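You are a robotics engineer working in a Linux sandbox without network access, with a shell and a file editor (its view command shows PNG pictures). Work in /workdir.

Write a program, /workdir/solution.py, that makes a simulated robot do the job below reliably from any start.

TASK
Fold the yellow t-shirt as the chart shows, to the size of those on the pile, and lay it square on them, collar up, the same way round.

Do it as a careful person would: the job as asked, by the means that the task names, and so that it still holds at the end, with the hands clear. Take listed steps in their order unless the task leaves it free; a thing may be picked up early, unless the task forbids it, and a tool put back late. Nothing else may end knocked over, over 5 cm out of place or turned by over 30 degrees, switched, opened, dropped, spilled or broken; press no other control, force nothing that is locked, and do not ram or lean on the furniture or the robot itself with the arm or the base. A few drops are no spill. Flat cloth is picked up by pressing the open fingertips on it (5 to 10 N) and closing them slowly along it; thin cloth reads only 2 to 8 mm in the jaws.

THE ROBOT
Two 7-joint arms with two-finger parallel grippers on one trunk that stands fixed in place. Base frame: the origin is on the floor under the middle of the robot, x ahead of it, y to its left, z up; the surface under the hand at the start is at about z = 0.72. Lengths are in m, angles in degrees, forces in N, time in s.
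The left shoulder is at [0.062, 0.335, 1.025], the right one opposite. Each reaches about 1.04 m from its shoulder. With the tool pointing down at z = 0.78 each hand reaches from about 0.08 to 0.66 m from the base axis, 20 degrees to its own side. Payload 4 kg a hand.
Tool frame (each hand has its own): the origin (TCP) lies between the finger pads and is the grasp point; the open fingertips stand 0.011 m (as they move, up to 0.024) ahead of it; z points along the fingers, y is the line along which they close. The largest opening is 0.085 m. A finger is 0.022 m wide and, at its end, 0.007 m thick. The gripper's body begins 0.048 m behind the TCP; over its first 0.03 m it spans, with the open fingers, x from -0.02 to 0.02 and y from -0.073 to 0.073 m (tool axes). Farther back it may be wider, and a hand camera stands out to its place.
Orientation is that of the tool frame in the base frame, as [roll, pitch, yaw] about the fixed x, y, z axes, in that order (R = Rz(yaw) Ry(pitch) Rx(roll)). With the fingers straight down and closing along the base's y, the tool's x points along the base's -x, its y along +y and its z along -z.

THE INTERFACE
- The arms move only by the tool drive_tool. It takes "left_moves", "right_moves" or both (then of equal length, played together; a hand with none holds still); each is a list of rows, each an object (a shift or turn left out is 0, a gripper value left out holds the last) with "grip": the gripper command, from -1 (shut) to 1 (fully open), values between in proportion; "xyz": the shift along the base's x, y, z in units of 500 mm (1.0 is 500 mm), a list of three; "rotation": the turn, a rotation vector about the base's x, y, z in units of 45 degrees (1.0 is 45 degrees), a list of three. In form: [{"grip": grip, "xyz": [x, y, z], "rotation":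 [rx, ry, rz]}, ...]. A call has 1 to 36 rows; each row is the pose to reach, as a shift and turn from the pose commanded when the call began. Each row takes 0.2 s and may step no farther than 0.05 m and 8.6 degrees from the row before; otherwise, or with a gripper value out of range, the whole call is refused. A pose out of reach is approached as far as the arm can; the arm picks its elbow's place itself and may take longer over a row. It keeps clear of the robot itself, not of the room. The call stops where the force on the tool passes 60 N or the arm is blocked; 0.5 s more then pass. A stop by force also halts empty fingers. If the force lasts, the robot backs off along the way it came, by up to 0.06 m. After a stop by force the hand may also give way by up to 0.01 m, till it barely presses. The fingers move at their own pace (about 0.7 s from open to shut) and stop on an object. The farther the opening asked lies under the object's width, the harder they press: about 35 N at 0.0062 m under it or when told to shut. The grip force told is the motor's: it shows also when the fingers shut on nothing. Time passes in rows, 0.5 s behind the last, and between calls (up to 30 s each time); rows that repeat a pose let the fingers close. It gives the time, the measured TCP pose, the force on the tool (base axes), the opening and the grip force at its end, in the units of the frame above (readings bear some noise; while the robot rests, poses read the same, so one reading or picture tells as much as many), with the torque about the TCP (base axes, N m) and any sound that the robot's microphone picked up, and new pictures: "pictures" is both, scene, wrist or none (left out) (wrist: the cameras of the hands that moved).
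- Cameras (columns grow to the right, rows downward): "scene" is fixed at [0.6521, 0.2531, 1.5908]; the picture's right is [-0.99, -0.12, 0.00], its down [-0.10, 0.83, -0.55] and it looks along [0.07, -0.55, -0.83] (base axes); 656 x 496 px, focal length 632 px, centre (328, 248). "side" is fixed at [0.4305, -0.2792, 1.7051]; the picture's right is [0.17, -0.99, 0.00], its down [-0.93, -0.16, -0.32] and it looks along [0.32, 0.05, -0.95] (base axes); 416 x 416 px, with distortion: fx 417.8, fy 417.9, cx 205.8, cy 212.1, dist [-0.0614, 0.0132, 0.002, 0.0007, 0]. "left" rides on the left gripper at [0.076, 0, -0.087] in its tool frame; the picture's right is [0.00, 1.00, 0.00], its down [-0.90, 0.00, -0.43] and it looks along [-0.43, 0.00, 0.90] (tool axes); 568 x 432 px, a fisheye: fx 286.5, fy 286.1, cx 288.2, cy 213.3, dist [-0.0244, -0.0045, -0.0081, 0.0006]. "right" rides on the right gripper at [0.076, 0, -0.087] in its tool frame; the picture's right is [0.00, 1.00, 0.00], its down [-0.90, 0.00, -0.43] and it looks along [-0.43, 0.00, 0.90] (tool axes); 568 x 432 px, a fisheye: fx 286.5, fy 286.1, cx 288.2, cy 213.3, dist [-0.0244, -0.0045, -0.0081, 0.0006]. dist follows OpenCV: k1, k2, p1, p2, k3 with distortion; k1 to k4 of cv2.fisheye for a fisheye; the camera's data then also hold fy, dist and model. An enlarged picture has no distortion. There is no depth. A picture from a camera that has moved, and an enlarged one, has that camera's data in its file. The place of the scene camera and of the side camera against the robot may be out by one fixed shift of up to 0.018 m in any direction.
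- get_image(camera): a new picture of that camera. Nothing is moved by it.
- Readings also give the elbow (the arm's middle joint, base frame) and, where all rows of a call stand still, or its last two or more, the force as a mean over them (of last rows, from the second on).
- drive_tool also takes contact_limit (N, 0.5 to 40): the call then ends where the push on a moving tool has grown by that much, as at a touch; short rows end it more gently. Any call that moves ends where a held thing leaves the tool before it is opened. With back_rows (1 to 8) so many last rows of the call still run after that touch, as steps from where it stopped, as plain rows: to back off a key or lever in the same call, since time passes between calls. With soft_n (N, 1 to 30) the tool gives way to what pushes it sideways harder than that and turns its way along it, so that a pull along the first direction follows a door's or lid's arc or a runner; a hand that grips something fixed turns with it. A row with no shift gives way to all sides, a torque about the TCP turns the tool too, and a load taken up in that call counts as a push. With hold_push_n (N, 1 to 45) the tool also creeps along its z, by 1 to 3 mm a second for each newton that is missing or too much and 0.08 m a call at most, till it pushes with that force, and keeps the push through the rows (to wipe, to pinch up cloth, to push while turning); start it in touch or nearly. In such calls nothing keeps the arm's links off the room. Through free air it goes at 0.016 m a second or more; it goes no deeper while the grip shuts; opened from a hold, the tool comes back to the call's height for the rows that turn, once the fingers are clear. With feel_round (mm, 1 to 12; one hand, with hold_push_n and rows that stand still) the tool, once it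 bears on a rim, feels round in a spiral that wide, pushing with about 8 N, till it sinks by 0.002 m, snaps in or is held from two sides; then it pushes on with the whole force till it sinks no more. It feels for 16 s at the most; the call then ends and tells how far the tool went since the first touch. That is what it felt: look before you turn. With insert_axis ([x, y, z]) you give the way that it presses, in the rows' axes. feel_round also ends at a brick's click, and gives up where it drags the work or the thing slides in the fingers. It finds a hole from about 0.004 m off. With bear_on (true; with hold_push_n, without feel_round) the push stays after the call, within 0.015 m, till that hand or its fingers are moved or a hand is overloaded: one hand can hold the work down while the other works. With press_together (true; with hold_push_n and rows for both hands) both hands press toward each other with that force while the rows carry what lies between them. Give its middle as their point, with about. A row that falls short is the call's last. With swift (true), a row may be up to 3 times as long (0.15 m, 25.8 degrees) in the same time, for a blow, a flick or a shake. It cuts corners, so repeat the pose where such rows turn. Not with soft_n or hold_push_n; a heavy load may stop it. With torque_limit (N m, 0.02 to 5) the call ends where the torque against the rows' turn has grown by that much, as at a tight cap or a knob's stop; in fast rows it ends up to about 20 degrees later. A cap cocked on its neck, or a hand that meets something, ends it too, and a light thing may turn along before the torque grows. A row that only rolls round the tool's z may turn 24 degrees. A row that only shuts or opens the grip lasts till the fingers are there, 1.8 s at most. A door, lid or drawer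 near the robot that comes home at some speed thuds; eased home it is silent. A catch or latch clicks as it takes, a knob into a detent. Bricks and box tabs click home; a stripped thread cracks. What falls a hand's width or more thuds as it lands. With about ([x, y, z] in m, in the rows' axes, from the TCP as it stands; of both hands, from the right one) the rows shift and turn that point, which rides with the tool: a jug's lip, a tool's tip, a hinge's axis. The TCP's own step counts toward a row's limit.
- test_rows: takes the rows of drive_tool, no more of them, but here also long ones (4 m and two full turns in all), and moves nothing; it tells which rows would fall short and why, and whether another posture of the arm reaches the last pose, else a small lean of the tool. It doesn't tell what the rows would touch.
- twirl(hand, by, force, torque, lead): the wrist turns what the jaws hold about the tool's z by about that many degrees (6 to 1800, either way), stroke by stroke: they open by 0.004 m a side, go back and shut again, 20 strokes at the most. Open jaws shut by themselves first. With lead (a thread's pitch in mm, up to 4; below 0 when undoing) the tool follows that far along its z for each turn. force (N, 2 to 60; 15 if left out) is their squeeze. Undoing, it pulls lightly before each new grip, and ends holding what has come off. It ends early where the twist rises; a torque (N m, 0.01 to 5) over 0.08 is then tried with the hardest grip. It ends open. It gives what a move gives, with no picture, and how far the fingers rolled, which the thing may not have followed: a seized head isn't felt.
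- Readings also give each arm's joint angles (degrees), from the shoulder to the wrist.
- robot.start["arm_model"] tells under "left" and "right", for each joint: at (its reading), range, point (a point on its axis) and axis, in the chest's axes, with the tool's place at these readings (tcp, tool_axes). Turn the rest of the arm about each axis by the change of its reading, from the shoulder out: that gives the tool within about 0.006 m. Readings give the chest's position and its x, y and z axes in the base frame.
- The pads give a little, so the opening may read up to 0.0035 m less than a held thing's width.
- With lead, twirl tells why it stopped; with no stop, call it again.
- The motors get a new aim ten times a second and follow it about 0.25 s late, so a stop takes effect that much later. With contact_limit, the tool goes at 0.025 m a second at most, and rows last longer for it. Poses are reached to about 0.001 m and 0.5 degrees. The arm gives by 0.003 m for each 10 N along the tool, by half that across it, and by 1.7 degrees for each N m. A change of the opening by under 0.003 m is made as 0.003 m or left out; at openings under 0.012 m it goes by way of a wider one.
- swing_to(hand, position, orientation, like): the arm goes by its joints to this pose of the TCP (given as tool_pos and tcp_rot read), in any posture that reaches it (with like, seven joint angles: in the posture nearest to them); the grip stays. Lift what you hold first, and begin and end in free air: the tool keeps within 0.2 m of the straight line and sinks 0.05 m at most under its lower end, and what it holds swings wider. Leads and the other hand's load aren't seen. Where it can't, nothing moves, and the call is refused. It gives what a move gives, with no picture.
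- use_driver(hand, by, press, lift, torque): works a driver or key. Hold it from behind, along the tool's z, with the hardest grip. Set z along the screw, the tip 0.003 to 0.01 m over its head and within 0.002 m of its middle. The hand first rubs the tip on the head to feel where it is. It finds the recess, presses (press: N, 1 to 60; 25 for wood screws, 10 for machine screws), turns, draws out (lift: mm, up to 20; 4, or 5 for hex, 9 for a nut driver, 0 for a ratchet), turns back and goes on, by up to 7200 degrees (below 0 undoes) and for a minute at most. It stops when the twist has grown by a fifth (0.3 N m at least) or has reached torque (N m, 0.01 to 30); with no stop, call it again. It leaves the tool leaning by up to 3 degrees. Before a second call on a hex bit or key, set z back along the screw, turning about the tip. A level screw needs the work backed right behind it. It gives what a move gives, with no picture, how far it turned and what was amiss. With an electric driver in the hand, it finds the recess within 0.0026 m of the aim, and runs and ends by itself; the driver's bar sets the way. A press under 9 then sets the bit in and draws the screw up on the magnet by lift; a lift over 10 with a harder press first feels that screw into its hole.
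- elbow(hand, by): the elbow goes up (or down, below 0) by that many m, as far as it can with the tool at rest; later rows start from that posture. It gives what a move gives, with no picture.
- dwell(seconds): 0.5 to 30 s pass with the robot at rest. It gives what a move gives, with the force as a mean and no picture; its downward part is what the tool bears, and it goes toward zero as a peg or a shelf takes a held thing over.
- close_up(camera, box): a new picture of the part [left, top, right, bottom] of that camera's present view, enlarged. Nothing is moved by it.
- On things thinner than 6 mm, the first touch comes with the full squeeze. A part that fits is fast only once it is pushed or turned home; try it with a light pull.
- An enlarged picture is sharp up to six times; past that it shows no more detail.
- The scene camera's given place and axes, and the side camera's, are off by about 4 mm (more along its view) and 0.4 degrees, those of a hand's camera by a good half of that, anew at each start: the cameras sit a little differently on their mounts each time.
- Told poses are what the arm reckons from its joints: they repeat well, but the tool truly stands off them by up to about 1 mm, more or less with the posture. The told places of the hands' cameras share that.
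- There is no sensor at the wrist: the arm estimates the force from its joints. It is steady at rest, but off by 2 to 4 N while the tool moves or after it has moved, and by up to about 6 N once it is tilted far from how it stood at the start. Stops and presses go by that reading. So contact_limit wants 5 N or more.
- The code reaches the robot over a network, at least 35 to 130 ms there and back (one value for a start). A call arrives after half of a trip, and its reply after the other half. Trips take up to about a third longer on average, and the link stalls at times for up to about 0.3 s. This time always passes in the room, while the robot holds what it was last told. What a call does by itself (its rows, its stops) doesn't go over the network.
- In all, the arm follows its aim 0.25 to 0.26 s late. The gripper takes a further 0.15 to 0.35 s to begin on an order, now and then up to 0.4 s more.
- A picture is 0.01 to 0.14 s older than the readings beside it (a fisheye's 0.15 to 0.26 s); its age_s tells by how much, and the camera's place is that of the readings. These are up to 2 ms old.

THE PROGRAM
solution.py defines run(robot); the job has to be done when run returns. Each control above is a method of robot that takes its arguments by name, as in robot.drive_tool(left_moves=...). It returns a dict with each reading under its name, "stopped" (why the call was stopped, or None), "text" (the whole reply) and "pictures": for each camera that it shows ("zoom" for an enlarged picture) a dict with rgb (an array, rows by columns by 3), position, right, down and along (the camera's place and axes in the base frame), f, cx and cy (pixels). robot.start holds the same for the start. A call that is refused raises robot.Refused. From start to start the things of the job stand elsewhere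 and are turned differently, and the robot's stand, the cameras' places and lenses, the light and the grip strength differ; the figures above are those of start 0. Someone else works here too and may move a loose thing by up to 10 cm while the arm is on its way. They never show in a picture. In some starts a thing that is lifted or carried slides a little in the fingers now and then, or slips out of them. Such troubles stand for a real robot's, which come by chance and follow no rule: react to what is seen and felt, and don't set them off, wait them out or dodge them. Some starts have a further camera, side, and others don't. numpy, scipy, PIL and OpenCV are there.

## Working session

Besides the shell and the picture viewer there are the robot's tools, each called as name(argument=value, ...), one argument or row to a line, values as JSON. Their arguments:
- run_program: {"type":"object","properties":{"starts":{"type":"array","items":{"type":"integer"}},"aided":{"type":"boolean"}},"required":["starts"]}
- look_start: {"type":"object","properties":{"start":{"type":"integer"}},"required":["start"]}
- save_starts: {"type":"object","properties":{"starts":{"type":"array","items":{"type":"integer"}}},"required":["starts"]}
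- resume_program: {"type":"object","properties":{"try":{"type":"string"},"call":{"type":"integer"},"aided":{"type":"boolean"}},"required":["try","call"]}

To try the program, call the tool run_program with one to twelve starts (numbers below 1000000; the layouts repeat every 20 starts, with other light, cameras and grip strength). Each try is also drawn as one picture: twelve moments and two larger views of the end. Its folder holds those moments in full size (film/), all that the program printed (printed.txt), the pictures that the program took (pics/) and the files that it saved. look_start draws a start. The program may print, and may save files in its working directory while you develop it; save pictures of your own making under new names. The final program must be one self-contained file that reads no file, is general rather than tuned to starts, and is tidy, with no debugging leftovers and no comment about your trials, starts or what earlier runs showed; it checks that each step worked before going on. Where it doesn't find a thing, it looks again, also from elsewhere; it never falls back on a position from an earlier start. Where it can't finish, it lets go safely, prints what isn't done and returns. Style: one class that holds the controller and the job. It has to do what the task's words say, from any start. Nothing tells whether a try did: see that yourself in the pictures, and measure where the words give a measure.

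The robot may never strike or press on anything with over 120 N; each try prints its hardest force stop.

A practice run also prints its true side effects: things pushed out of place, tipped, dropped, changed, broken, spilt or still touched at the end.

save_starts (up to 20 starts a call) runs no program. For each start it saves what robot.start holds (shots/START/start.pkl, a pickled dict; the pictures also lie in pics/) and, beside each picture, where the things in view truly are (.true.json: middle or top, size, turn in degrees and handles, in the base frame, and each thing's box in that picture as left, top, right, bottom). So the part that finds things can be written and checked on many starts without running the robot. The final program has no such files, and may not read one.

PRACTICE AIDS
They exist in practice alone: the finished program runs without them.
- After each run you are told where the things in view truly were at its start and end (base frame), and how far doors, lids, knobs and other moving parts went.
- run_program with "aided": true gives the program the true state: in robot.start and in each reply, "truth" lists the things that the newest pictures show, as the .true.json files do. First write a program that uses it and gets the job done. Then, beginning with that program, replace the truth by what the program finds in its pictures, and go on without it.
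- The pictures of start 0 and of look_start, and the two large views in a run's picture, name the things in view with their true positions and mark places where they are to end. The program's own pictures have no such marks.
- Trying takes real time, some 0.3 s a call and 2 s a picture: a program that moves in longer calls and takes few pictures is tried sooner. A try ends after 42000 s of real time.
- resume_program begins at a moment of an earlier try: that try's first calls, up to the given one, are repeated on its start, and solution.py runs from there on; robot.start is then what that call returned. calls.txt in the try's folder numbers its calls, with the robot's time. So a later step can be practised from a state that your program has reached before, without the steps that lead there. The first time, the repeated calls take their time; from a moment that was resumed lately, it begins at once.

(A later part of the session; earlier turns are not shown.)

View /tmp/a.png

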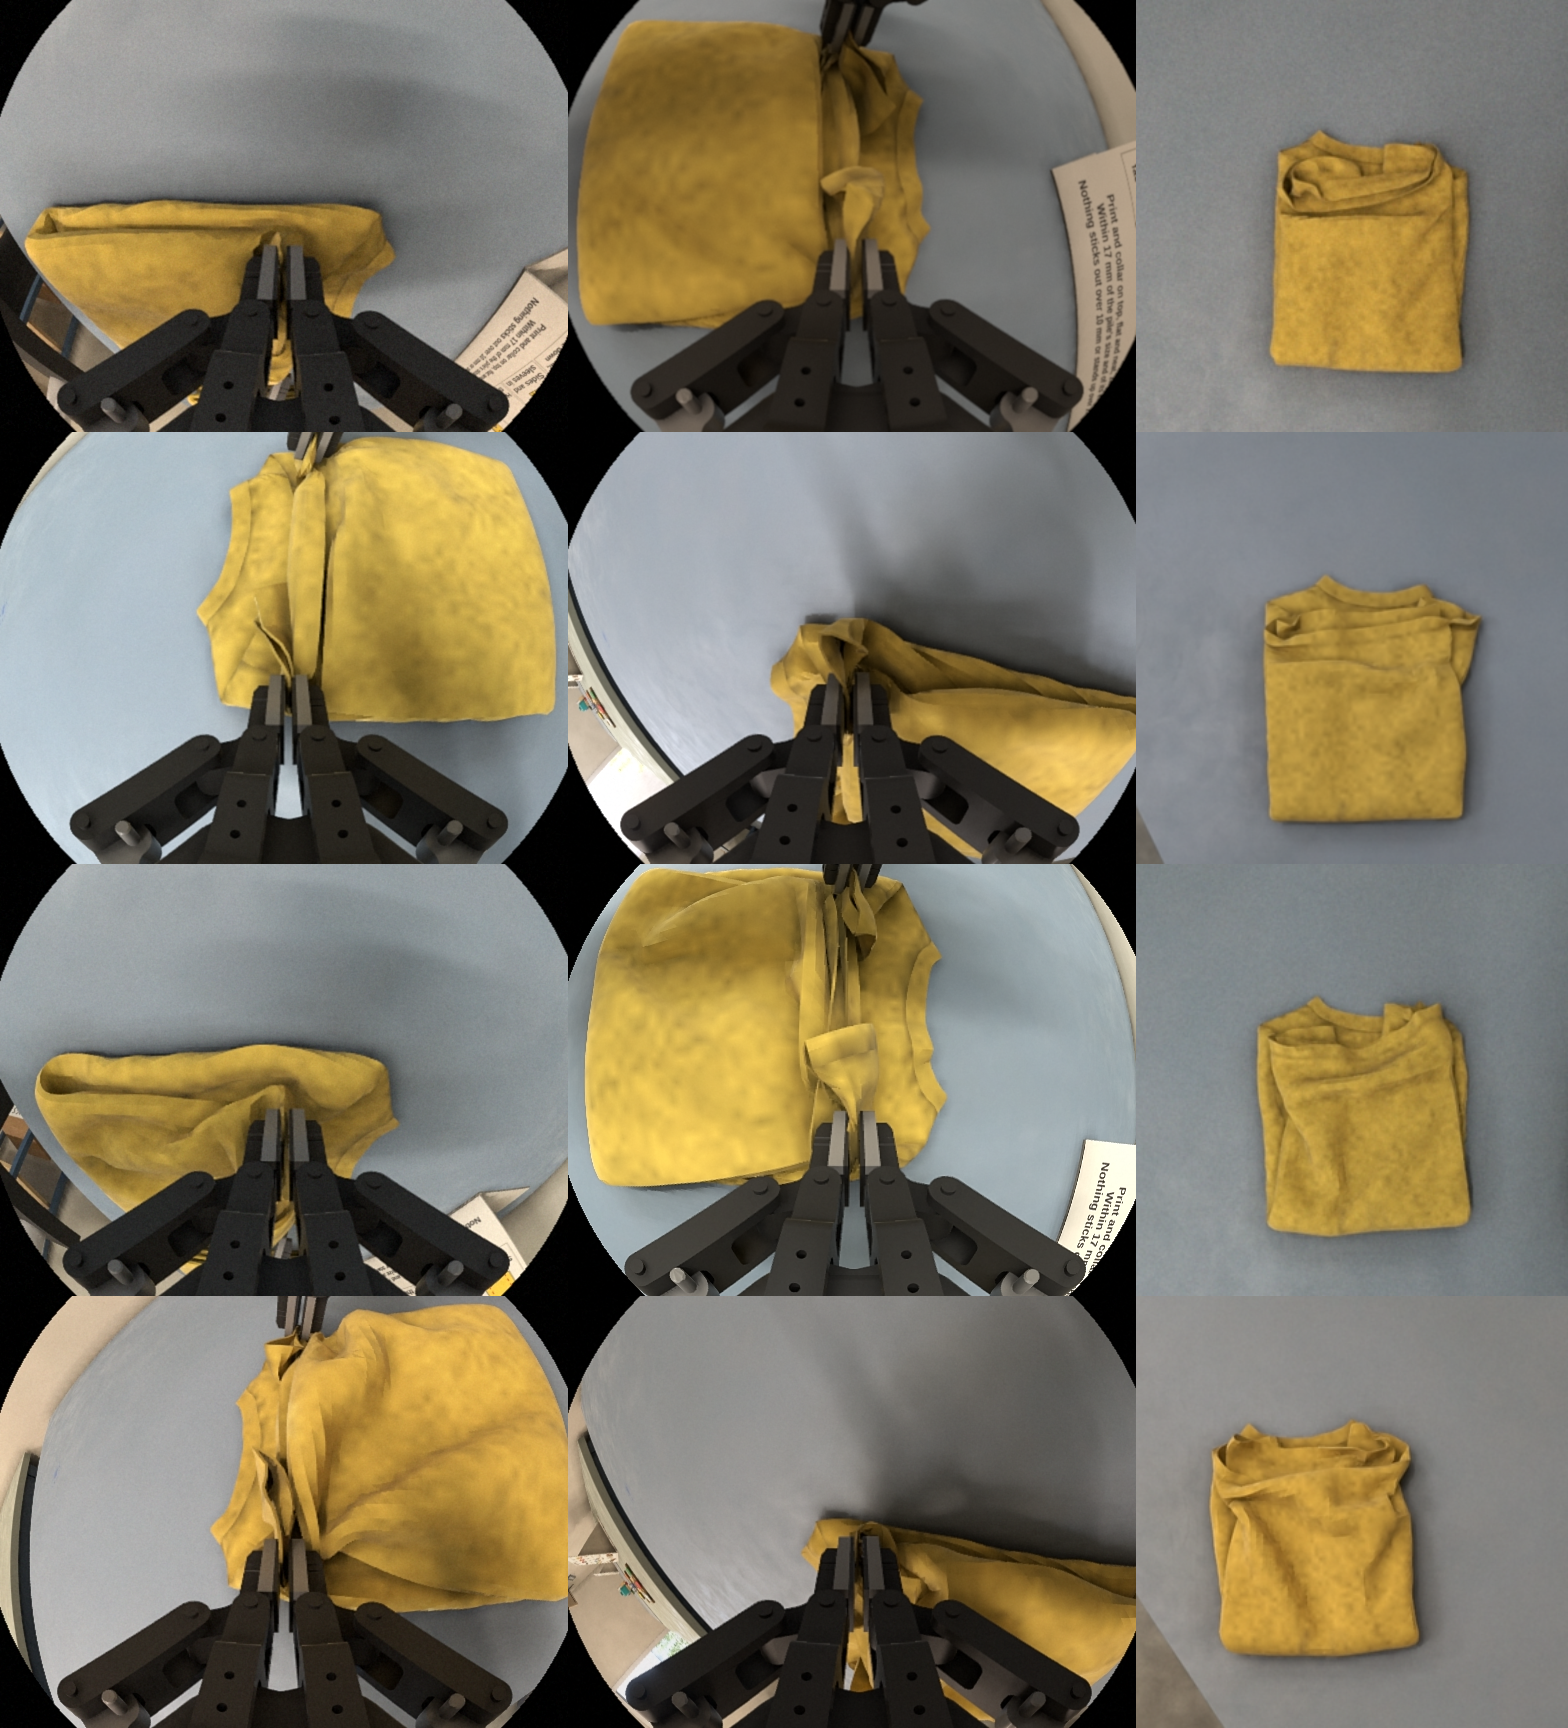

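```bash
cd /workdir; for d in 015_start43 015_start33 015_start57 016_start21 016_start24 016_start63 016_start34 015_start49 015_start56; do echo == $d; sed -n '/^FIT True/,/^STRIP/p' runs/$d/log.txt | grep -E "^(GRIPS|SETB|STRIP|EDGES| pinch|  !!)" | sed -E 's/J\([^)]*\)//g; s/\[.*\]//' | cut -c1-170; done
```

```text
== 015_start43
EDGES -1  (.023,.151,.353,.209) hem 0.013
GRIPS r f15 s(4,1)
 pinch 10r 53s t=122 R(.640,-.467,.723) F(0,-0,3) w2.3 
EDGES -1  (.332,.203) hem 0.017
GRIPS r f15 s(44,12)
 pinch 10r 51s t=135 R(.952,-.438,.731) F(2,0,5) w2.3 
EDGES -1  () hem 0.013
EDGES 1  (.068,.142,.385,.185) hem 0.021
GRIPS r f13 s(35,8) l f13 s(64,15)
 pinch 10r 77s t=152 R(.912,-.087,.729) F(1,2,3) w3.6  L(.611,-.200,.730) F(-6,3,2) w0.0 
SETBACK the fingers have missed the cloth
EDGES 1  (.070,.142,.379,.176) hem 0.020
GRIPS r f13 s(35,8) l f13 s(62,15)
 pinch 10r 82s t=166 R(.909,-.101,.729) F(0,4,4) w3.6  L(.615,-.207,.732) F(-3,1,4) w0.0 
SETBACK the fingers have missed the cloth
EDGES 1  (.070,.140,.367,.171) hem 0.019
GRIPS r f13 s(31,7) l f13 s(62,15)
 pinch 10r 69s t=181 R(.901,-.116,.728) F(2,1,3) w4.3  L(.618,-.215,.732) F(-3,2,3) w0.0 
SETBACK the fingers have missed the cloth
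EDGES 1  (.070,.140,.332,.181) hem 0.018
GRIPS r f13 s(25,6) l f13 s(60,14)
 pinch 10r 67s t=196 R(.864,-.120,.728) F(1,2,4) w4.3  L(.620,-.221,.731) F(-3,1,5) w2.0 
EDGES 1  (.064,.152) hem 0.017
GRIPS r f13 s(19,5)
 pinch 10r 52s t=214 R(.611,-.210,.726) F(-1,2,6) w1.3 
EDGES 1  (.072,.137) hem 0.018
GRIPS r f13 s(19,5)
 pinch 10r 72s t=228 R(.622,-.222,.726) F(2,2,5) w4.3 
SETBACK a side would not stay folded
SETBACK the shirt would not lie flat
== 015_start33
EDGES -1  (.033,.153,.372,.186) hem 0.018
GRIPS r f15 s(60,16)
 pinch 10r 56s t=111 R(1.013,-.315,.731) F(1,0,5) w3.5 
EDGES -1  (.050,.148) hem 0.019
GRIPS r f23 s(18,8)
 pinch 10r 44s t=129 R(.702,-.404,.725) F(1,-2,3) w2.9 
EDGES -1  () hem 0.017
EDGES 1  (.044,.151,.371,.193) hem 0.026
GRIPS r f23 s(31,13)
 pinch 10r 50s t=142 R(.871,-.003,.729) F(0,1,4) w3.2 
EDGES 1  (.059,.152) hem 0.026
GRIPS r f23 s(18,8)
 pinch 10r 72s t=156 R(.599,-.161,.726) F(-0,1,3) w2.9 
EDGES 1  () hem 0.025
STRIP (.809,-.216,22.823) (.415,.177) over (1,4,11,8)
== 015_start57
EDGES -1  (.030,.152,.341,.197) hem 0.020
GRIPS r f23 s(15,6)
 pinch 10r 53s t=123 R(.668,-.427,.725) F(0,0,3) w3.1 
EDGES -1  (.117,.126,.336,.189) hem 0.022
GRIPS r f23 s(18,8)
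 pinch 10r 50s t=136 R(.737,-.369,.726) F(1,-2,4) w2.7 
EDGES -1  (.317,.181) hem 0.021
GRIPS r f23 s(40,17)
 pinch 10r 75s t=151 R(.942,-.339,.729) F(-2,-1,3) w3.1 
EDGES -1  () hem 0.020
EDGES 1  (.051,.156,.387,.184) hem 0.026
GRIPS l f17 s(46,14) r f25 s(18,8)
 pinch 10r 78s t=170 L(.863,-.006,.729) F(-3,2,3) w2.0  R(.570,-.173,.725) F(-1,2,3) w2.3 
EDGES 1  () hem 0.022
STRIP (.785,-.223,23.884) (.410,.183) over (19,5,16,4)
EDGES -1  (.026,.154,.366,.167) hem 0.010
GRIPS r f16 s(19,6)
 pinch 10r 106s t=359 R(.711,-.395,.726) F(-1,-1,4) w4.7 
== 016_start21
EDGES -1  (.036,.152,.346,.202) hem 0.021
GRIPS r f19 s(55,19)
 pinch 10r 68s t=106 R(.979,-.396,.733) F(-1,-3,7) w3.7 
EDGES -1  (.050,.140) hem 0.023
GRIPS r f19 s(19,7)
 pinch 10r 59s t=121 R(.679,-.435,.726) F(-2,-3,6) w6.0 
EDGES -1  () hem 0.020
EDGES 1  (.048,.154,.390,.188) hem 0.026
GRIPS r f20 s(34,12)
 pinch 10r 59s t=136 R(.897,-.047,.730) F(-2,1,5) w2.3 
EDGES 1  (.064,.153) hem 0.027
GRIPS r f20 s(19,7)
 pinch 10r 46s t=150 R(.602,-.189,.727) F(-2,0,7) w2.3 
EDGES 1  () hem 0.027
STRIP (.804,-.256,18.327) (.412,.190) over (2,5,13,7)
== 016_start24
EDGES -1  (.029,.155,.322,.233) hem 0.017
GRIPS r f11 s(51,10)
 pinch 10r 54s t=108 R(.978,-.428,.731) F(-2,1,3) w2.7 
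EDGES -1  (.029,.134) hem 0.018
GRIPS r f19 s(19,7)
 pinch 10r 64s t=123 R(.670,-.431,.726) F(-1,-1,4) w3.9 
EDGES -1  () hem 0.017
EDGES 1  (.042,.150,.379,.191) hem 0.017
GRIPS r f21 s(34,13)
 pinch 10r 64s t=138 R(.899,-.035,.730) F(-3,3,3) w3.9 
EDGES 1  (.051,.129) hem 0.022
GRIPS r f21 s(19,7)
 pinch 10r 94s t=153 R(.616,-.211,.727) F(-1,3,6) w4.3 
EDGES 1  () hem 0.021
STRIP (.818,-.258,19.130) (.417,.203) over (9,6,12,6)
== 016_start63
EDGES -1  (.028,.146,.366,.195) hem 0.017
GRIPS r f-4 s(66,-5)
 pinch 10r 69s t=110 R(1.038,-.424,.732) F(1,-1,2) w2.4 
EDGES -1  (.054,.152) hem 0.020
GRIPS r f12 s(20,4)
 pinch 10r 49s t=125 R(.724,-.444,.725) F(-0,-3,3) w2.4 
EDGES -1  () hem 0.017
EDGES 1  (.034,.156,.358,.214) hem 0.022
GRIPS r f13 s(47,11)
 pinch 10r 75s t=139 R(.945,-.054,.730) F(1,1,2) w3.6 
EDGES 1  (.053,.150) hem 0.026
GRIPS r f13 s(19,5)
 pinch 10r 53s t=153 R(.662,-.183,.725) F(1,2,3) w2.4 
EDGES 1  () hem 0.022
STRIP (.863,-.274,12.672) (.412,.183) over (5,10,12,4)
== 016_start34
EDGES -1  (.029,.155,.341,.208) hem 0.018
GRIPS l f3 s(16,1) r f3 s(50,3)
 pinch 10r 72s t=106 L(.831,.236,.725) F(-0,1,3) w2.4  R(.517,.271,.731) F(-1,-0,5) w2.7 
EDGES -1  () hem 0.014
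EDGES 1  (.052,.147,.388,.174) hem 0.025
GRIPS l f7 s(26,3)
 pinch 10r 63s t=123 L(.842,.599,.728) F(-2,2,4) w3.3 
EDGES 1  (.062,.149) hem 0.027
GRIPS l f7 s(20,2)
 pinch 10r 53s t=138 L(.520,.533,.724) F(-0,2,2) w2.4 
EDGES 1  () hem 0.023
STRIP (.699,.424,4.473) (.413,.201) over (8,6,10,3)
== 015_start49
EDGES -1  (.028,.153,.344,.234) hem 0.021
GRIPS l f5 s(26,2) r f5 s(52,5)
 pinch 10r 41s t=130 L(.867,.194,.727) F(-0,-0,3) w2.0  R(.544,.247,.730) F(0,-0,3) w2.8 
EDGES -1  () hem 0.017
EDGES 1  (.049,.154,.340,.188) hem 0.019
GRIPS r f38 s(52,40) l f6 s(22,2)
 pinch 10r 98s t=150 R(.537,.512,.732) F(1,-0,2) w1.5  L(.826,.575,.726) F(-2,0,4) w2.8 
EDGES 1  (.055,.118) hem 0.019
GRIPS l f6 s(20,2)
 pinch 10r 56s t=164 L(.549,.484,.725) F(-2,0,3) w2.4 
EDGES 1  () hem 0.019
STRIP (.729,.406,4.158) (.419,.191) over (10,2,13,4)
== 015_start56
EDGES -1  (.021,.156,.347,.221) hem 0.009
GRIPS r f3 s(28,2) l f-29 s(33,-18)
 pinch 10r 100s t=171 R(.511,.316,.727) F(2,-2,4) w4.1  L(.837,.271,.730) F(3,0,5) w4.1 
EDGES -1  () hem 0.010
EDGES 1  (.038,.162,.373,.177) hem 0.013
GRIPS l f3 s(20,1)
 pinch 10r 64s t=190 L(.507,.592,.726) F(1,-0,8) w2.3 
EDGES 1  (.372,.171) hem 0.012
GRIPS l f3 s(28,2)
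 pinch 10r 61s t=204 L(.841,.621,.728) F(2,0,5) w3.5 
EDGES 1  () hem 0.012
STRIP (.699,.472,4.653) (.425,.184) over (5,1,11,3)
```

```bash
cd /workdir; ls; ls src dev old runs | head -150; wc -l src/*.py; cat src/00_head.py
```

```text
dev
old
pics
runs
shots
solution.py
src
start0
dev:
base.py
cam.py
dataset.py
devlog.py
dry.py
e1.py
e10.py
e11.py
e2.py
e3.py
e4.py
e5.py
e6.py
e7.py
e8.py
e9.py
ed.py
edgekin.py
ends.py
ends2.py
inhand.py
kin.py
lib.py
maps.py
mk.sh
mont.py
multi.py
policy.py
seq.py
seq2.py
shift.py
short.py
stage.py
stereo.py
stub.py
t_survey.py

old:
src13
src14a
src14b
src15
src_011

runs:
002_start2
003_start7
004_start0
004_start16
004_start17
004_start18
004_start27
004_start3
004_start4
004_start47
004_start6
004_start67
004_start7
004_start9
005_start0
006_start0
007_start107
007_start127
007_start147
007_start27
007_start47
007_start67
007_start7
007_start87
008_start0
008_start1
008_start2
008_start3
008_start4
008_start5
008_start6
008_start7
008_start8
008_start9
009_start1
009_start11
009_start12
009_start13
009_start14
009_start15
009_start16
009_start18
009_start19
009_start2
009_start3
009_start9
010_start0
010_start1
010_start11
010_start12
010_start14
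010_start18
010_start19
010_start2
011_start0
011_start1
011_start11
011_start12
011_start14
011_start18
011_start19
011_start7
012_start7
013_start0
013_start1
013_start10
013_start19
013_start20
013_start27
013_start30
013_start7
014_start23
014_start26
014_start28
014_start29
014_start31
014_start35
014_start36
014_start37
015_start33
015_start40
015_start43
015_start46
015_start49
015_start51
015_start56
015_start57
016_start21
016_start22
016_start24
016_start25
016_start32
016_start34
016_start38
016_start63

src:
00_head.py
10_vision.py
20_motion.py
30_survey.py
40_spread.py
50_fold.py
60_job.py
  225 src/00_head.py
  291 src/10_vision.py
  121 src/20_motion.py
   77 src/30_survey.py
  284 src/40_spread.py
  278 src/50_fold.py
   23 src/60_job.py
 1299 total
"""Spread a crumpled t-shirt, fold it as the chart shows and lay it on the pile."""
import itertools
import math
from collections import namedtuple

import cv2
import numpy as np
from scipy import ndimage, optimize
from scipy.spatial.transform import Rotation

TABLE_Z = 0.72
HANDS = ("left", "right")
SIDE = {"left": 1, "right": -1}
OTHER = {"left": "right", "right": "left"}
SHOULDER = {"left": np.array([0.06, 0.33, 1.025]), "right": np.array([0.06, -0.33, 1.025])}
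UPPER_ARM, FOREARM, WRIST_TO_TIP = 0.4208, 0.3143, 0.3333
CAMERA_ON_TOOL = np.array([0.076, 0.0, -0.087])
CAMERA_TILT = 25.4
WIDE = 0.085
PRESS = 0.0007
UP = np.array([0.0, 0.0, 1.0])

PILE_SIZE = (0.229, 0.189)
PILE_HEIGHT = 0.041
# The left half of a folded shirt's outline, as (toward the collar, to the left) from its middle.
FOLDED = np.array([(-0.112, 0), (-0.108, 0.083), (0.092, 0.093), (0.101, 0.065), (0.114, 0.048), (0.102, 0)])
SHIRT_LENGTH = 0.447
SHIRT_HALF = 0.155
SLEEVE_TIP = (0.338, 0.26)
HANG_HEIGHT = 0.48
CREASE = 0.092
# How far from the middle the hands aim each side's crease, at the hem and at the sleeve; and the hem's from the collar.
SIDE_CREASES = {-1: (0.091, 0.100), 1: (0.084, 0.091)}
HEM_CREASE = 0.235
HANG = 0.155
MOST_LAYS = 14
MOST_FOLDINGS = 4
# The left half of the flat shirt's body, as (from the hem, from the middle): hem, armpit, shoulder, collar.
BODY = np.array([(0, 0), (0, SHIRT_HALF), (0.262, SHIRT_HALF), (0.398, 0.13), (0.432, 0.055), (SHIRT_LENGTH, 0.045), (0.436, 0)])
SHIRT = np.vstack([BODY[:3], [(0.25, 0.22), SLEEVE_TIP], BODY[3:]])
PRINT_AT = (0.305, 0.02)

# A hand's pose: the point between its fingertips; the heading of its camera when it stands upright; its slant
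# (where the fingers point, as a level vector in degrees); its opening; the longest step of a row on the way there.
Pose = namedtuple("Pose", "tip facing slant width step", defaults=(0.045,))
SLANTS = np.array([(x, y) for x in range(-99, 100, 3) for y in range(-99, 100, 3) if x * x + y * y <= 100 ** 2], float)

# The table seen from straight above, as masks on a grid whose cell [i, j] lies at origin + res * (i, j).
View = namedtuple("View", "origin res seen table cloth ink")
# The shirt in such a view: its mask, the places of the mask's cells, its area and the place of its print, if that shows.
Sight = namedtuple("Sight", "view mask points area ink")
# A folded shirt: the rectangle that it fills, and the places (ahead, left) of its cells in that rectangle's frame.
Box = namedtuple("Box", "frame length width points")

# A way of spreading the shirt by two corners: how far in from their tips they are pinched and how far the inner finger
# draws; how far the hands turn toward each other, and part as they let go; half their greatest distance; where in the
# lane the near end comes to lie; whether the hands lay the shirt away from the robot; and how far they first swing it out.
Style = namedtuple("Style", "inset draw toe_in splay widest near away swing")
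BY_HEAP = Style(0.018, 0.020, 20, 0, 0.20, 0.05, False, 0)
BY_CORNERS = Style(0.013, 0.016, 20, 0, 0.21, 0.02, False, 0)
BY_TOP = Style(0.013, 0.016, 20, 0, 0.21, -0.10, True, 0)
BY_HEM = Style(0.016, 0.012, 0, 40, 0.17, 0.032, False, 0.144)

# Ways of letting go, as rows of (way onward, rise, opening): one strokes the cloth's edge down, one lets it drop.
STROKE = ((0.002, 0, 0.028), (0.004, 0, 0.028), (0.006, 0, 0.028), (0.02, 0.001, 0.028), (0.04, 0.004, 0.028), (0.045, 0.04, 0.028))
DROP = ((0.002, 0, 0.02), (0.004, 0, 0.02), (0.007, 0, 0.02), (0.016, 0.002, 0.036), (0.024, 0.008, 0.05), (0.028, 0.045, 0.05))
LONG_DROP = ((0.002, 0, 0.022), (0.004, 0, 0.022), (0.008, 0, 0.022), (0.02, 0.002, 0.044), (0.032, 0.008, 0.066), (0.036, 0.05, 0.066))


class Setback(Exception):
    """A step did not work; the shirt has to be looked at afresh."""


class Miss(Setback):
    """The fingers closed without the cloth, which still lies much as it did."""


class OutOfReach(Setback):
    """No pose was found for a step, so nothing has moved."""


def first_possible(plan, choices):
    """The plan for the first of these choices that is within reach."""
    for choice in choices[:-1]:
        try:
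            return plan(choice)
        except OutOfReach:
            continue
    return plan(choices[-1])


def unit(v):
    v = np.asarray(v, float)
    return v / np.linalg.norm(v)


def along(angle):
    return np.array([math.cos(math.radians(angle)), math.sin(math.radians(angle))])


def angle_of(v):
    return math.degrees(math.atan2(v[1], v[0]))


def wrap(angle):
    return (angle + 180) % 360 - 180


def left_of(v):
    return np.array([-v[1], v[0]])


def place(frame, s, t=0.0):
    """The point s ahead and t to the left in a frame (x, y, heading)."""
    ahead = along(frame[2])
    return np.asarray(frame[:2]) + np.multiply.outer(s, ahead) + np.multiply.outer(t, left_of(ahead))


def local(frame, points):
    """Points as (ahead, left) in a frame."""
    ahead = along(frame[2])
    return (np.asarray(points) - frame[:2]) @ np.column_stack([ahead, left_of(ahead)])


def above(xy, height):
    return np.array([xy[0], xy[1], TABLE_Z + height])


def rotation_of(pose):
    slant = Rotation.from_rotvec([pose.slant[1], -pose.slant[0], 0], degrees=True)
    return slant * Rotation.from_euler("ZX", [pose.facing, 180], degrees=True)


def finger_lead(width):
    """How far the fingertips stand ahead of the TCP at this opening."""
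    return float(np.interp(width, [0, 0.02, 0.04, 0.06, WIDE], [0.0239, 0.0237, 0.0225, 0.0188, 0.011]))


def tcp_of(pose):
    return pose.tip - rotation_of(pose).apply(UP) * finger_lead(pose.width)


def shifted(pose, by, **changes):
    return pose._replace(tip=pose.tip + by, **changes)


def blend(a, b, f):
    return Pose(*(start + (end - start) * f for start, end in zip(a, b)))


def height_of(pose):
    """How high the fingers' lowest corner is."""
    return pose.tip[2] - TABLE_Z - np.abs(rotation_of(pose).as_matrix()[2, :2]) @ [0.011, pose.width / 2 + 0.007]


def resting(pose, xy, height, **changes):
    """The pose with the middle of the fingers over xy and their lowest corner this high."""
    pose = pose._replace(tip=above(xy, 0), **changes)
    return shifted(pose, UP * (height - height_of(pose)))


def bearing(hand, point):
    return angle_of(np.asarray(point)[:2] - SHOULDER[hand][:2])


def distance(hand, points):
    return np.linalg.norm(np.asarray(points)[..., :2] - SHOULDER[hand][:2], axis=-1)


def arm_axis(hand, tip, slants):
    """For each slant, points along the arm with its elbow up, the wrist's distance from the shoulder, and the points' radii."""
    tilt = np.radians(np.linalg.norm(slants, axis=-1, keepdims=True))
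    fingers = np.hstack([np.radians(slants) * np.sinc(tilt / math.pi), -np.cos(tilt)])
    wrist = tip - fingers * WRIST_TO_TIP
    span = np.linalg.norm(wrist - SHOULDER[hand], axis=1, keepdims=True)
    ahead = (wrist - SHOULDER[hand]) / span
    upward = UP - ahead * ahead[:, 2:]
    cosine = np.clip((UPPER_ARM ** 2 + span ** 2 - FOREARM ** 2) / (2 * UPPER_ARM * span), -1, 1)
    elbow = SHOULDER[hand] + UPPER_ARM * (cosine * ahead + np.sqrt(1 - cosine ** 2) * upward / np.linalg.norm(upward, axis=1, keepdims=True))
    points = [SHOULDER[hand] + (elbow - SHOULDER[hand]) * f for f in (0, 0.6, 0.8)]
    points += [elbow + (wrist - elbow) * f for f in (0, 0.25, 0.5, 0.75)]
    points += [tip - fingers * back for back in (WRIST_TO_TIP, 0.26, 0.19, 0.12, 0.06)]
    return np.stack(points, 1), span[:, 0], np.array([0.06] * 10 + [0.072, 0.04])


def strain(hand, tip, slants, other=None):
    """For each slant, how much the arm minds it at this point, beside the other hand's pose; infinite where it can't."""
    points, span, radii = arm_axis(hand, tip, slants)
    cost = np.where((span > 0.3) & (span < 0.726), 600 * np.maximum(span - 0.69, 0) + 300 * np.maximum(0.38 - span, 0), np.inf)
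    if other:
        apart = np.linalg.norm(points[:, :, None] - arm_axis(OTHER[hand], other.tip, other.slant[None])[0][0], axis=-1)
        gap = (apart - radii - radii[:, None]).min((1, 2))
        cost += np.where(gap > 0, 800 * np.maximum(0.035 - gap, 0), np.inf)
    return cost


def reach(hand, xy, height, facing, slant, most=66, step=0.045, other=None):
    """A shut hand's pose over xy within the arm's reach, with a slant as near to this one as can be."""
    slants = SLANTS[np.linalg.norm(SLANTS, axis=1) <= most]
    cost = strain(hand, above(xy, height + 0.008), slants, other) + np.linalg.norm(slants - slant, axis=1)
    if np.isinf(cost.min()):
        raise OutOfReach(f"the {hand} hand does not reach {np.round(xy, 2)}")
    return resting(Pose(None, facing, slants[np.argmin(cost)], 0.0, step), xy, height)


def far_first(spots):
    """The hands, beginning with the one that has to stretch more."""
    return sorted(spots, key=lambda hand: -distance(hand, spots[hand]))


def reach_together(wishes, most=66, step=0.045):
    """Poses for the hands' wishes (xy, height, facing, slant); the nearer hand makes way for the farther one."""
    poses = {}
    for hand in far_first({hand: wish[0] for hand, wish in wishes.items()}):
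        poses[hand] = reach(hand, *wishes[hand], most, step, poses.get(OTHER[hand]))
    return poses


def gripper_points(pose):
    """Points on the outside of a gripper with its camera."""
    back = np.arange(0, 0.15, 0.012)
    half = np.interp(back, [0, 0.04, 0.065, 0.10, 0.15], [pose.width / 2 + 0.007, pose.width / 2 + 0.025, 0.072, 0.072, 0.045])
    thick = np.interp(back, [0.05, 0.07, 0.10, 0.12], [0.012, 0.022, 0.022, 0.045])
    points = [np.column_stack([x * thick, y * half, -back]) for x in (-1, 1) for y in (-1, -0.5, 0, 0.5, 1)]
    return pose.tip + rotation_of(pose).apply(np.vstack([*points, [(0.10, y, -0.10) for y in (-0.03, 0, 0.03)]]))
```

```bash
cd /workdir; cat src/50_fold.py
```

```text
    # ---- folding ----

    def arch(self, starts, goals, lies):
        """The hands' ways in an arch to these goals and heights, and their ways for letting go there."""
        ways = {hand: goals[hand] - starts[hand].tip[:2] for hand in goals}
        count = 2 * max(4, *(math.ceil(np.linalg.norm(way) / 0.052) for way in ways.values()))
        last = reach_together({hand: (goals[hand], lies[hand], start.facing, start.slant) for hand, start in starts.items()})
        pairs = [reach_together({hand: (start.tip[:2] + ways[hand] * (1 - math.cos(math.pi * f)) / 2,
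                                        max(height_of(start), 0) * (1 - f) + lies[hand] * f + 0.4 * np.linalg.norm(ways[hand]) * math.sin(math.pi * f),
                                        start.facing, start.slant + (last[hand].slant - start.slant) * f)
                                 for hand, start in starts.items()}, 80) for f in np.linspace(0, 1, count + 1)[1:]]
        releases = {}
        for hand in far_first(goals):
            releases[hand] = self.letting_go(hand, pairs[-1][hand], unit(ways[hand]), DROP, releases.get(OTHER[hand], [None])[-1])
        return {hand: [self.over_pile(pair[hand]) for pair in pairs] for hand in goals}, releases

    def carry_over(self, paths, releases):
        self.go(paths)
        self.check_holds(paths)
        self.go(releases)

    @staticmethod
    def loose_ends(outline, side):
        """The hem's corner and the sleeve's end, as (s, |t|), where they lie outside this side's crease."""
        outside = outline[side * outline[:, 1] > CREASE + 0.024]
        ends = []
        if (outside[:, 0] < 0.12).any():
            s = outside[:, 0].min() + 0.018
            ends.append((s, outermost(outline, s + 0.01, side)))
        sleeve = outside[outside[:, 0] > 0.23]
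        if len(sleeve):
            cuff = sleeve[side * sleeve[:, 1] > (side * sleeve[:, 1]).max() - 0.02, 0]
            s = max(cuff.max() - 0.016, cuff.mean())
            ends.append((s, outermost(outline, s, side)))
        return ends

    def plan_side(self, frame, side, lie, ends, bite):
        """The pinches and ways, with the least slant of the hands, that lay these loose ends over onto the back."""
        plans = []
        for hands in (HANDS, HANDS[::-1]):
            wishes, goals, lies = {}, {}, {}
            for hand, (s, t) in zip(hands, ends):
                at_hem = s < 0.2
                wishes[hand] = place(frame, s, side * (t - bite)), frame[2] + side * 90, frame[2], 20 if at_hem else 10
                crease = SIDE_CREASES[side][not at_hem]
                goals[hand] = place(frame, s, side * (2 * crease - t + min(bite, t - crease - 0.01)))
                lies[hand] = 0.008 if at_hem else lie
            try:
                grips = self.straddles(wishes, turns=32)
                ways = self.arch({hand: grip[1] for hand, grip in grips.items()}, goals, lies)
            except OutOfReach:
                continue
            if len(ends) == 1 or all(np.linalg.norm(grip[0].slant) < 57 for grip in grips.values()):
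                plans.append((sum(np.linalg.norm(way[i].slant) ** 2 for way in ways[0].values() for i in (0, -1)), grips, ways))
        if not plans:
            raise OutOfReach("the hands do not reach a side of the shirt")
        return min(plans, key=lambda plan: plan[0])[1:]

    def fold_side(self, frame, shirt, side, lie):
        """Take one side by its sleeve and its hem, and lay it over onto the back."""
        misses = 0
        for _ in range(6):
            ends = self.loose_ends(local(frame, shirt.points), side)
            if not ends:
                return shirt
            shares = [ends[-1:]] if misses else [ends, ends[-1:]]
            choices = [(share, bite + 0.005 * misses) for share in shares for bite in (0.022, 0.03)]
            grips, ways = first_possible(lambda choice: self.plan_side(frame, side, lie, *choice), choices)
            try:
                self.pinch(grips)
                self.carry_over(*ways)
            except Miss:
                misses += 1
            except Setback:
                self.let_go()
            shirt = self.see_shirt(thick=0.007)
        raise Setback("a side would not stay folded")

    def fold_sides(self, frame, shirt):
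        """Fold both sides in; gives the strip's box."""
        shirt = self.fold_side(frame, shirt, -1, 0.012)
        shirt = self.fold_side(fit_shirt(shirt, frame[2], (1,))[0], shirt, 1, 0.016)
        strip = fit_box(shirt.points, frame[2])
        self.check_strip(strip, shirt)
        return strip

    @staticmethod
    def check_strip(strip, shirt):
        if abs(strip.width - 0.184) > 0.022 or strip.length < 0.34 or shirt.ink is not None:
            raise Setback("the sides are not folded to the pile's width")

    def end_grips(self, frame, outline, s, far, thick):
        """Pinches at this station across the folded shirt's near end, with the hands leaning apart and the far one's camera on top."""
        width = min(WIDE, s - min(end_of(outline, t, -1) for t in np.linspace(-0.08, 0.08, 9)) + 0.018)

        def grips(inset):
            spots = {hand: place(frame, s, side * (outermost(outline, s + 0.01, side) - inset)) for hand, side in SIDE.items()}
            return self.straddles({hand: (spots[hand], frame[2] + 180, frame[2] - SIDE[far] * 90, 26 if hand == far else -14) for hand in HANDS},
                                  thick=thick, width=width, turns=24)

        return first_possible(grips, (0.019, 0.028))

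    def collar_end(self, frame, top):
        """Where the middle of the strip's collar end lies, seen from a hand that holds the hem up over it."""
        expected = place(frame, top)
        hand = far_first({hand: self.aim[hand].tip for hand in HANDS})[0]
        outline = local(frame, self.shirt_in(self.picture(hand), expected, 0.008).points)
        ahead = outline[np.abs(outline[:, 1]) < 0.06, 0].max(initial=-1)
        chest = outline[np.abs(outline[:, 0] - ahead + 0.08) < 0.04, 1]
        if abs(ahead - top) > 0.04 or abs(np.ptp(chest) - 2 * CREASE) > 0.035:
            return expected
        return place(frame, ahead, np.mean(np.percentile(chest, [3, 97])))

    def fold_hem(self, strip, bite, pull=0.17):
        """Draw the strip a little toward the robot by its hem, and lay the hem up to the collar."""
        frame, outline = strip.frame, strip.points
        top = outline[np.abs(outline[:, 1]) < 0.06, 0].max() - pull
        s = max(end_of(outline, t, -1) for t in (-0.065, 0.065)) + bite
        far = far_first({hand: place(frame, s, side * CREASE) for hand, side in SIDE.items()})[0]
        grips = self.end_grips(frame, outline, s, far, 0.004)

        def drawn(share):
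            back = share * pull * along(frame[2])
            poses = reach_together({hand: (shut.tip[:2] - back, 0.02, shut.facing, shut.slant) for hand, (_, shut) in grips.items()}, step=0.025)
            return {hand: self.over_pile(pose) for hand, pose in poses.items()}

        def ways(collar):
            left, right = (starts[hand].tip[:2] for hand in HANDS)
            length = collar - (left + right) / 2
            goals = {hand: place((*collar, angle_of(length)), np.linalg.norm(length) - 2 * HEM_CREASE, side * np.linalg.norm(left - right) / 2)
                     for hand, side in SIDE.items()}
            return self.arch(starts, goals, dict.fromkeys(HANDS, 0.02))

        starts = drawn(1)
        rise = {hand: [drawn(0.3)[hand], drawn(0.6)[hand], starts[hand], *path[:len(path) // 2]] for hand, path in ways(place(frame, top))[0].items()}
        self.pinch(grips, 6)
        self.go(rise)
        seen = self.collar_end(frame, top)
        paths, releases = first_possible(ways, [seen, (seen + place(frame, top)) / 2, place(frame, top)])
        self.carry_over({hand: path[len(path) // 2:] for hand, path in paths.items()}, releases)

    @staticmethod
    def check_packet(packet):
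        sticking_out = overhang(packet) - (0, 0, 0.018, 0)
        if abs(packet.length - 0.217) > 0.02 or abs(packet.width - 0.186) > 0.021 or sticking_out.max() > 0.015:
            raise Setback("the shirt is not folded square and to the pile's size")

    def fold(self, frame, shirt):
        """Fold the shirt that lies spread in this frame; gives the packet's box."""
        strip = self.fold_sides(frame, shirt)
        for bite in (0.03, 0.036, 0.042):
            try:
                self.fold_hem(strip, bite)
            except Miss:
                strip = fit_box(self.see_shirt(thick=0.007).points, strip.frame[2])
                continue
            packet = fit_box(self.see_shirt(thick=0.012).points, strip.frame[2])
            self.check_packet(packet)
            return packet
        raise Setback("the hem could not be picked up")

    # ---- turning it over onto the pile ----

    def turning_place(self):
        """The frame for the packet, collar toward the robot, at which both hands best reach its near corners."""
        middles = place(self.lane, *(grid.ravel() for grid in np.meshgrid(np.arange(0.08, 0.25, 0.01), np.arange(-0.12, 0.13, 0.01))))
        cramped = np.maximum(0.18 - self.from_pile(middles), 0) + np.maximum(0.165 - local(self.edge, middles)[:, 0], 0)
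        best = (np.inf,)
        for heading in range(-30, 31, 5):
            corners = [middles + place((0, 0, heading), -0.14, side * 0.09) for side in (1, -1)]
            wrists = [distance(hand, middles + place((0, 0, heading), -0.07, side * 0.24)) for hand, side in SIDE.items()]
            grippers = [self.from_pile(middles + place((0, 0, heading), -0.09, side * 0.16)) for side in (1, -1)]
            tight = np.maximum(0.06 - np.min(grippers, 0), 0) + np.maximum(0.02 - np.min([local(self.edge, c)[:, 0] for c in corners], 0), 0)
            cost = np.max(wrists, 0) + 0.03 * (heading / 30) ** 2 + 10 * (cramped + tight)
            if cost.min() < best[0]:
                best = (cost.min(), np.append(middles[np.argmin(cost)], heading + 180))
        return best[1]

    def turn_round(self, packet):
        """Bring the packet's collar round toward the robot."""
        goal = self.turning_place()
        for _ in range(3):
            self.slide(packet.frame, goal, 0.028)
            packet = self.see_packet(goal)
            if abs(wrap(packet.frame[2] - goal[2])) < 16 and np.linalg.norm(packet.frame[:2] - goal[:2]) < 0.03:
                break
        return packet

    def see_packet(self, frame):
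        packet = fit_box(self.see_shirt(frame[:2], 0.012, 0.45).points, frame[2])
        self.check_packet(packet)
        return packet

    def plan_transfer(self, packet, deeper):
        """The pinches at the packet's open end, and the ways that hang it up, draw it face up onto the pile, and let go."""
        ahead = np.append(packet.frame[:2], wrap(packet.frame[2] + 180))
        outline = -packet.points
        fold = np.mean([end_of(outline, t, 1) for t in (-0.055, 0.055)])
        far = max(HANDS, key=lambda hand: max(distance(hand, place(frame, s, SIDE[hand] * 0.07)) for frame, s in ((ahead, -0.05), (self.pile, 0.05))))
        grips = self.end_grips(ahead, outline, fold - HANG + deeper, far, 0.008)
        held = {hand: local(ahead, grips[hand][1].tip[:2]) for hand in HANDS}
        hang = {hand: fold - held[hand][0] for hand in HANDS}
        middle = np.mean([side * outermost(outline, s, side) for side in (1, -1) for s in (-0.06, 0, 0.06)])
        start, end = -PILE_SIZE[0] / 2 - 0.012, -PILE_SIZE[0] / 2 + 0.003

        def pose(hand, frame, s, height, tilt, other, step):
            inward = np.clip(-SIDE[hand] * local((0, 0, ahead[2]), grips[hand][1].slant)[1], 14, 26)
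            return reach(hand, place(frame, s, held[hand][1] - middle * (frame is not ahead)), height, grips[hand][1].facing + frame[2] - ahead[2],
                         place((0, 0, frame[2]), tilt, -SIDE[hand] * inward), 100, step, other)

        def both(frame, s, height, tilt=0, step=0.03):
            poses = {}
            for hand in far_first({hand: place(frame, s(hand), held[hand][1]) for hand in HANDS}):
                poses[hand] = pose(hand, frame, s(hand), height(hand), tilt, poses.get(OTHER[hand]), step)
            return poses

        def top(hand):
            return PILE_HEIGHT + hang[hand] + 0.035

        lift = [both(ahead, lambda hand: held[hand][0] + on * hang[hand], lambda hand: up * top(hand), step=step)
                for on, up, step in ((0.08, 0.2, 0.02), (0.45, 0.62, 0.03), (0.75, 1, 0.03))]
        lift += [both(frame, lambda hand: s, top) for frame, s in (((ahead + self.pile) / 2, -0.04), (self.pile, start))]
        descent = [both(self.pile, lambda hand: start, lambda hand: PILE_HEIGHT + hang[hand] + 0.005)]
        for f in np.linspace(0, 1, 11)[1:]:
            poses = dict(descent[-1])
            for hand in far_first({hand: poses[hand].tip for hand in HANDS}):
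                s = start + (end + hang[hand] - start) * (f + 0.17 * math.sin(math.pi * f))
                try:
                    next_pose = pose(hand, self.pile, s, PILE_HEIGHT + 0.016 + (hang[hand] - 0.011) * (1 - f), -10 * f, poses[OTHER[hand]], 0.03)
                except OutOfReach:
                    continue
                if self.clear_of_pile(next_pose, 0.011) and gripper_points(next_pose)[:, 2].min() > TABLE_Z + 0.015:
                    poses[hand] = next_pose
            descent.append(poses)
        releases = {hand: first_possible(lambda share: self.letting_go(hand, descent[-1][hand], share * along(self.pile[2]), LONG_DROP), (1, 0.5, 0))
                    for hand in HANDS}
        return grips, lift, descent, releases

    def turn_over(self, packet):
        """Take the packet, which lies face down with its collar toward the robot, onto the pile."""
        for deeper in (0, 0.008, 0.016):
            grips, lift, descent, releases = self.plan_transfer(packet, deeper)
            try:
                self.pinch(grips, 7, 0.0053)
            except Miss:
                packet = self.see_packet(packet.frame)
                continue
            self.go_pairs(*lift)
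            self.carry_over({hand: [pair[hand] for pair in descent] for hand in HANDS}, releases)
            return
        raise Setback("the folded shirt could not be picked up")

    def see_stack(self):
        """The pile with the shirt on it, and the heights of its surface."""
        hand = self.nearest_hand(self.pile)
        heading = bearing(hand, self.pile)
        pictures = [self.look_from(hand, place((*self.pile[:2], heading), -0.06, t), 0.40, heading, 0) for t in (0.09, -0.09)]
        pictures.append(self.see_pile())
        view = top_view(pictures[-1], self.pile[:2], 0.2, 0.002, PILE_HEIGHT + 0.01)
        return sight_of(view, view.cloth | view.ink), relief(pictures, view)

    def lies_square(self, stack, heights):
        standing_out = overhang(Box(self.pile, *PILE_SIZE, local(self.pile, stack.points)))
        return stack.ink is not None and standing_out.max() < 0.018

    def take_off(self, stack, heights):
        """Take the shirt off the pile again, by the part nearest to a shoulder."""
        hand = self.nearest_hand(self.pile)
        spots = cells_of(stack.view, morph(stack.mask & (heights > PILE_HEIGHT + 0.008), cv2.MORPH_ERODE, 0.022 / stack.view.res))
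        if len(spots):
            self.lay_across(spots[np.argmax(local(self.pile, spots) @ (1, SIDE[hand]))], heights[stack.mask].max())

    def stack(self, packet):
        packet = self.turn_round(packet)
        self.find_pile_again()
        self.turn_over(packet)
        return self.see_stack()
```

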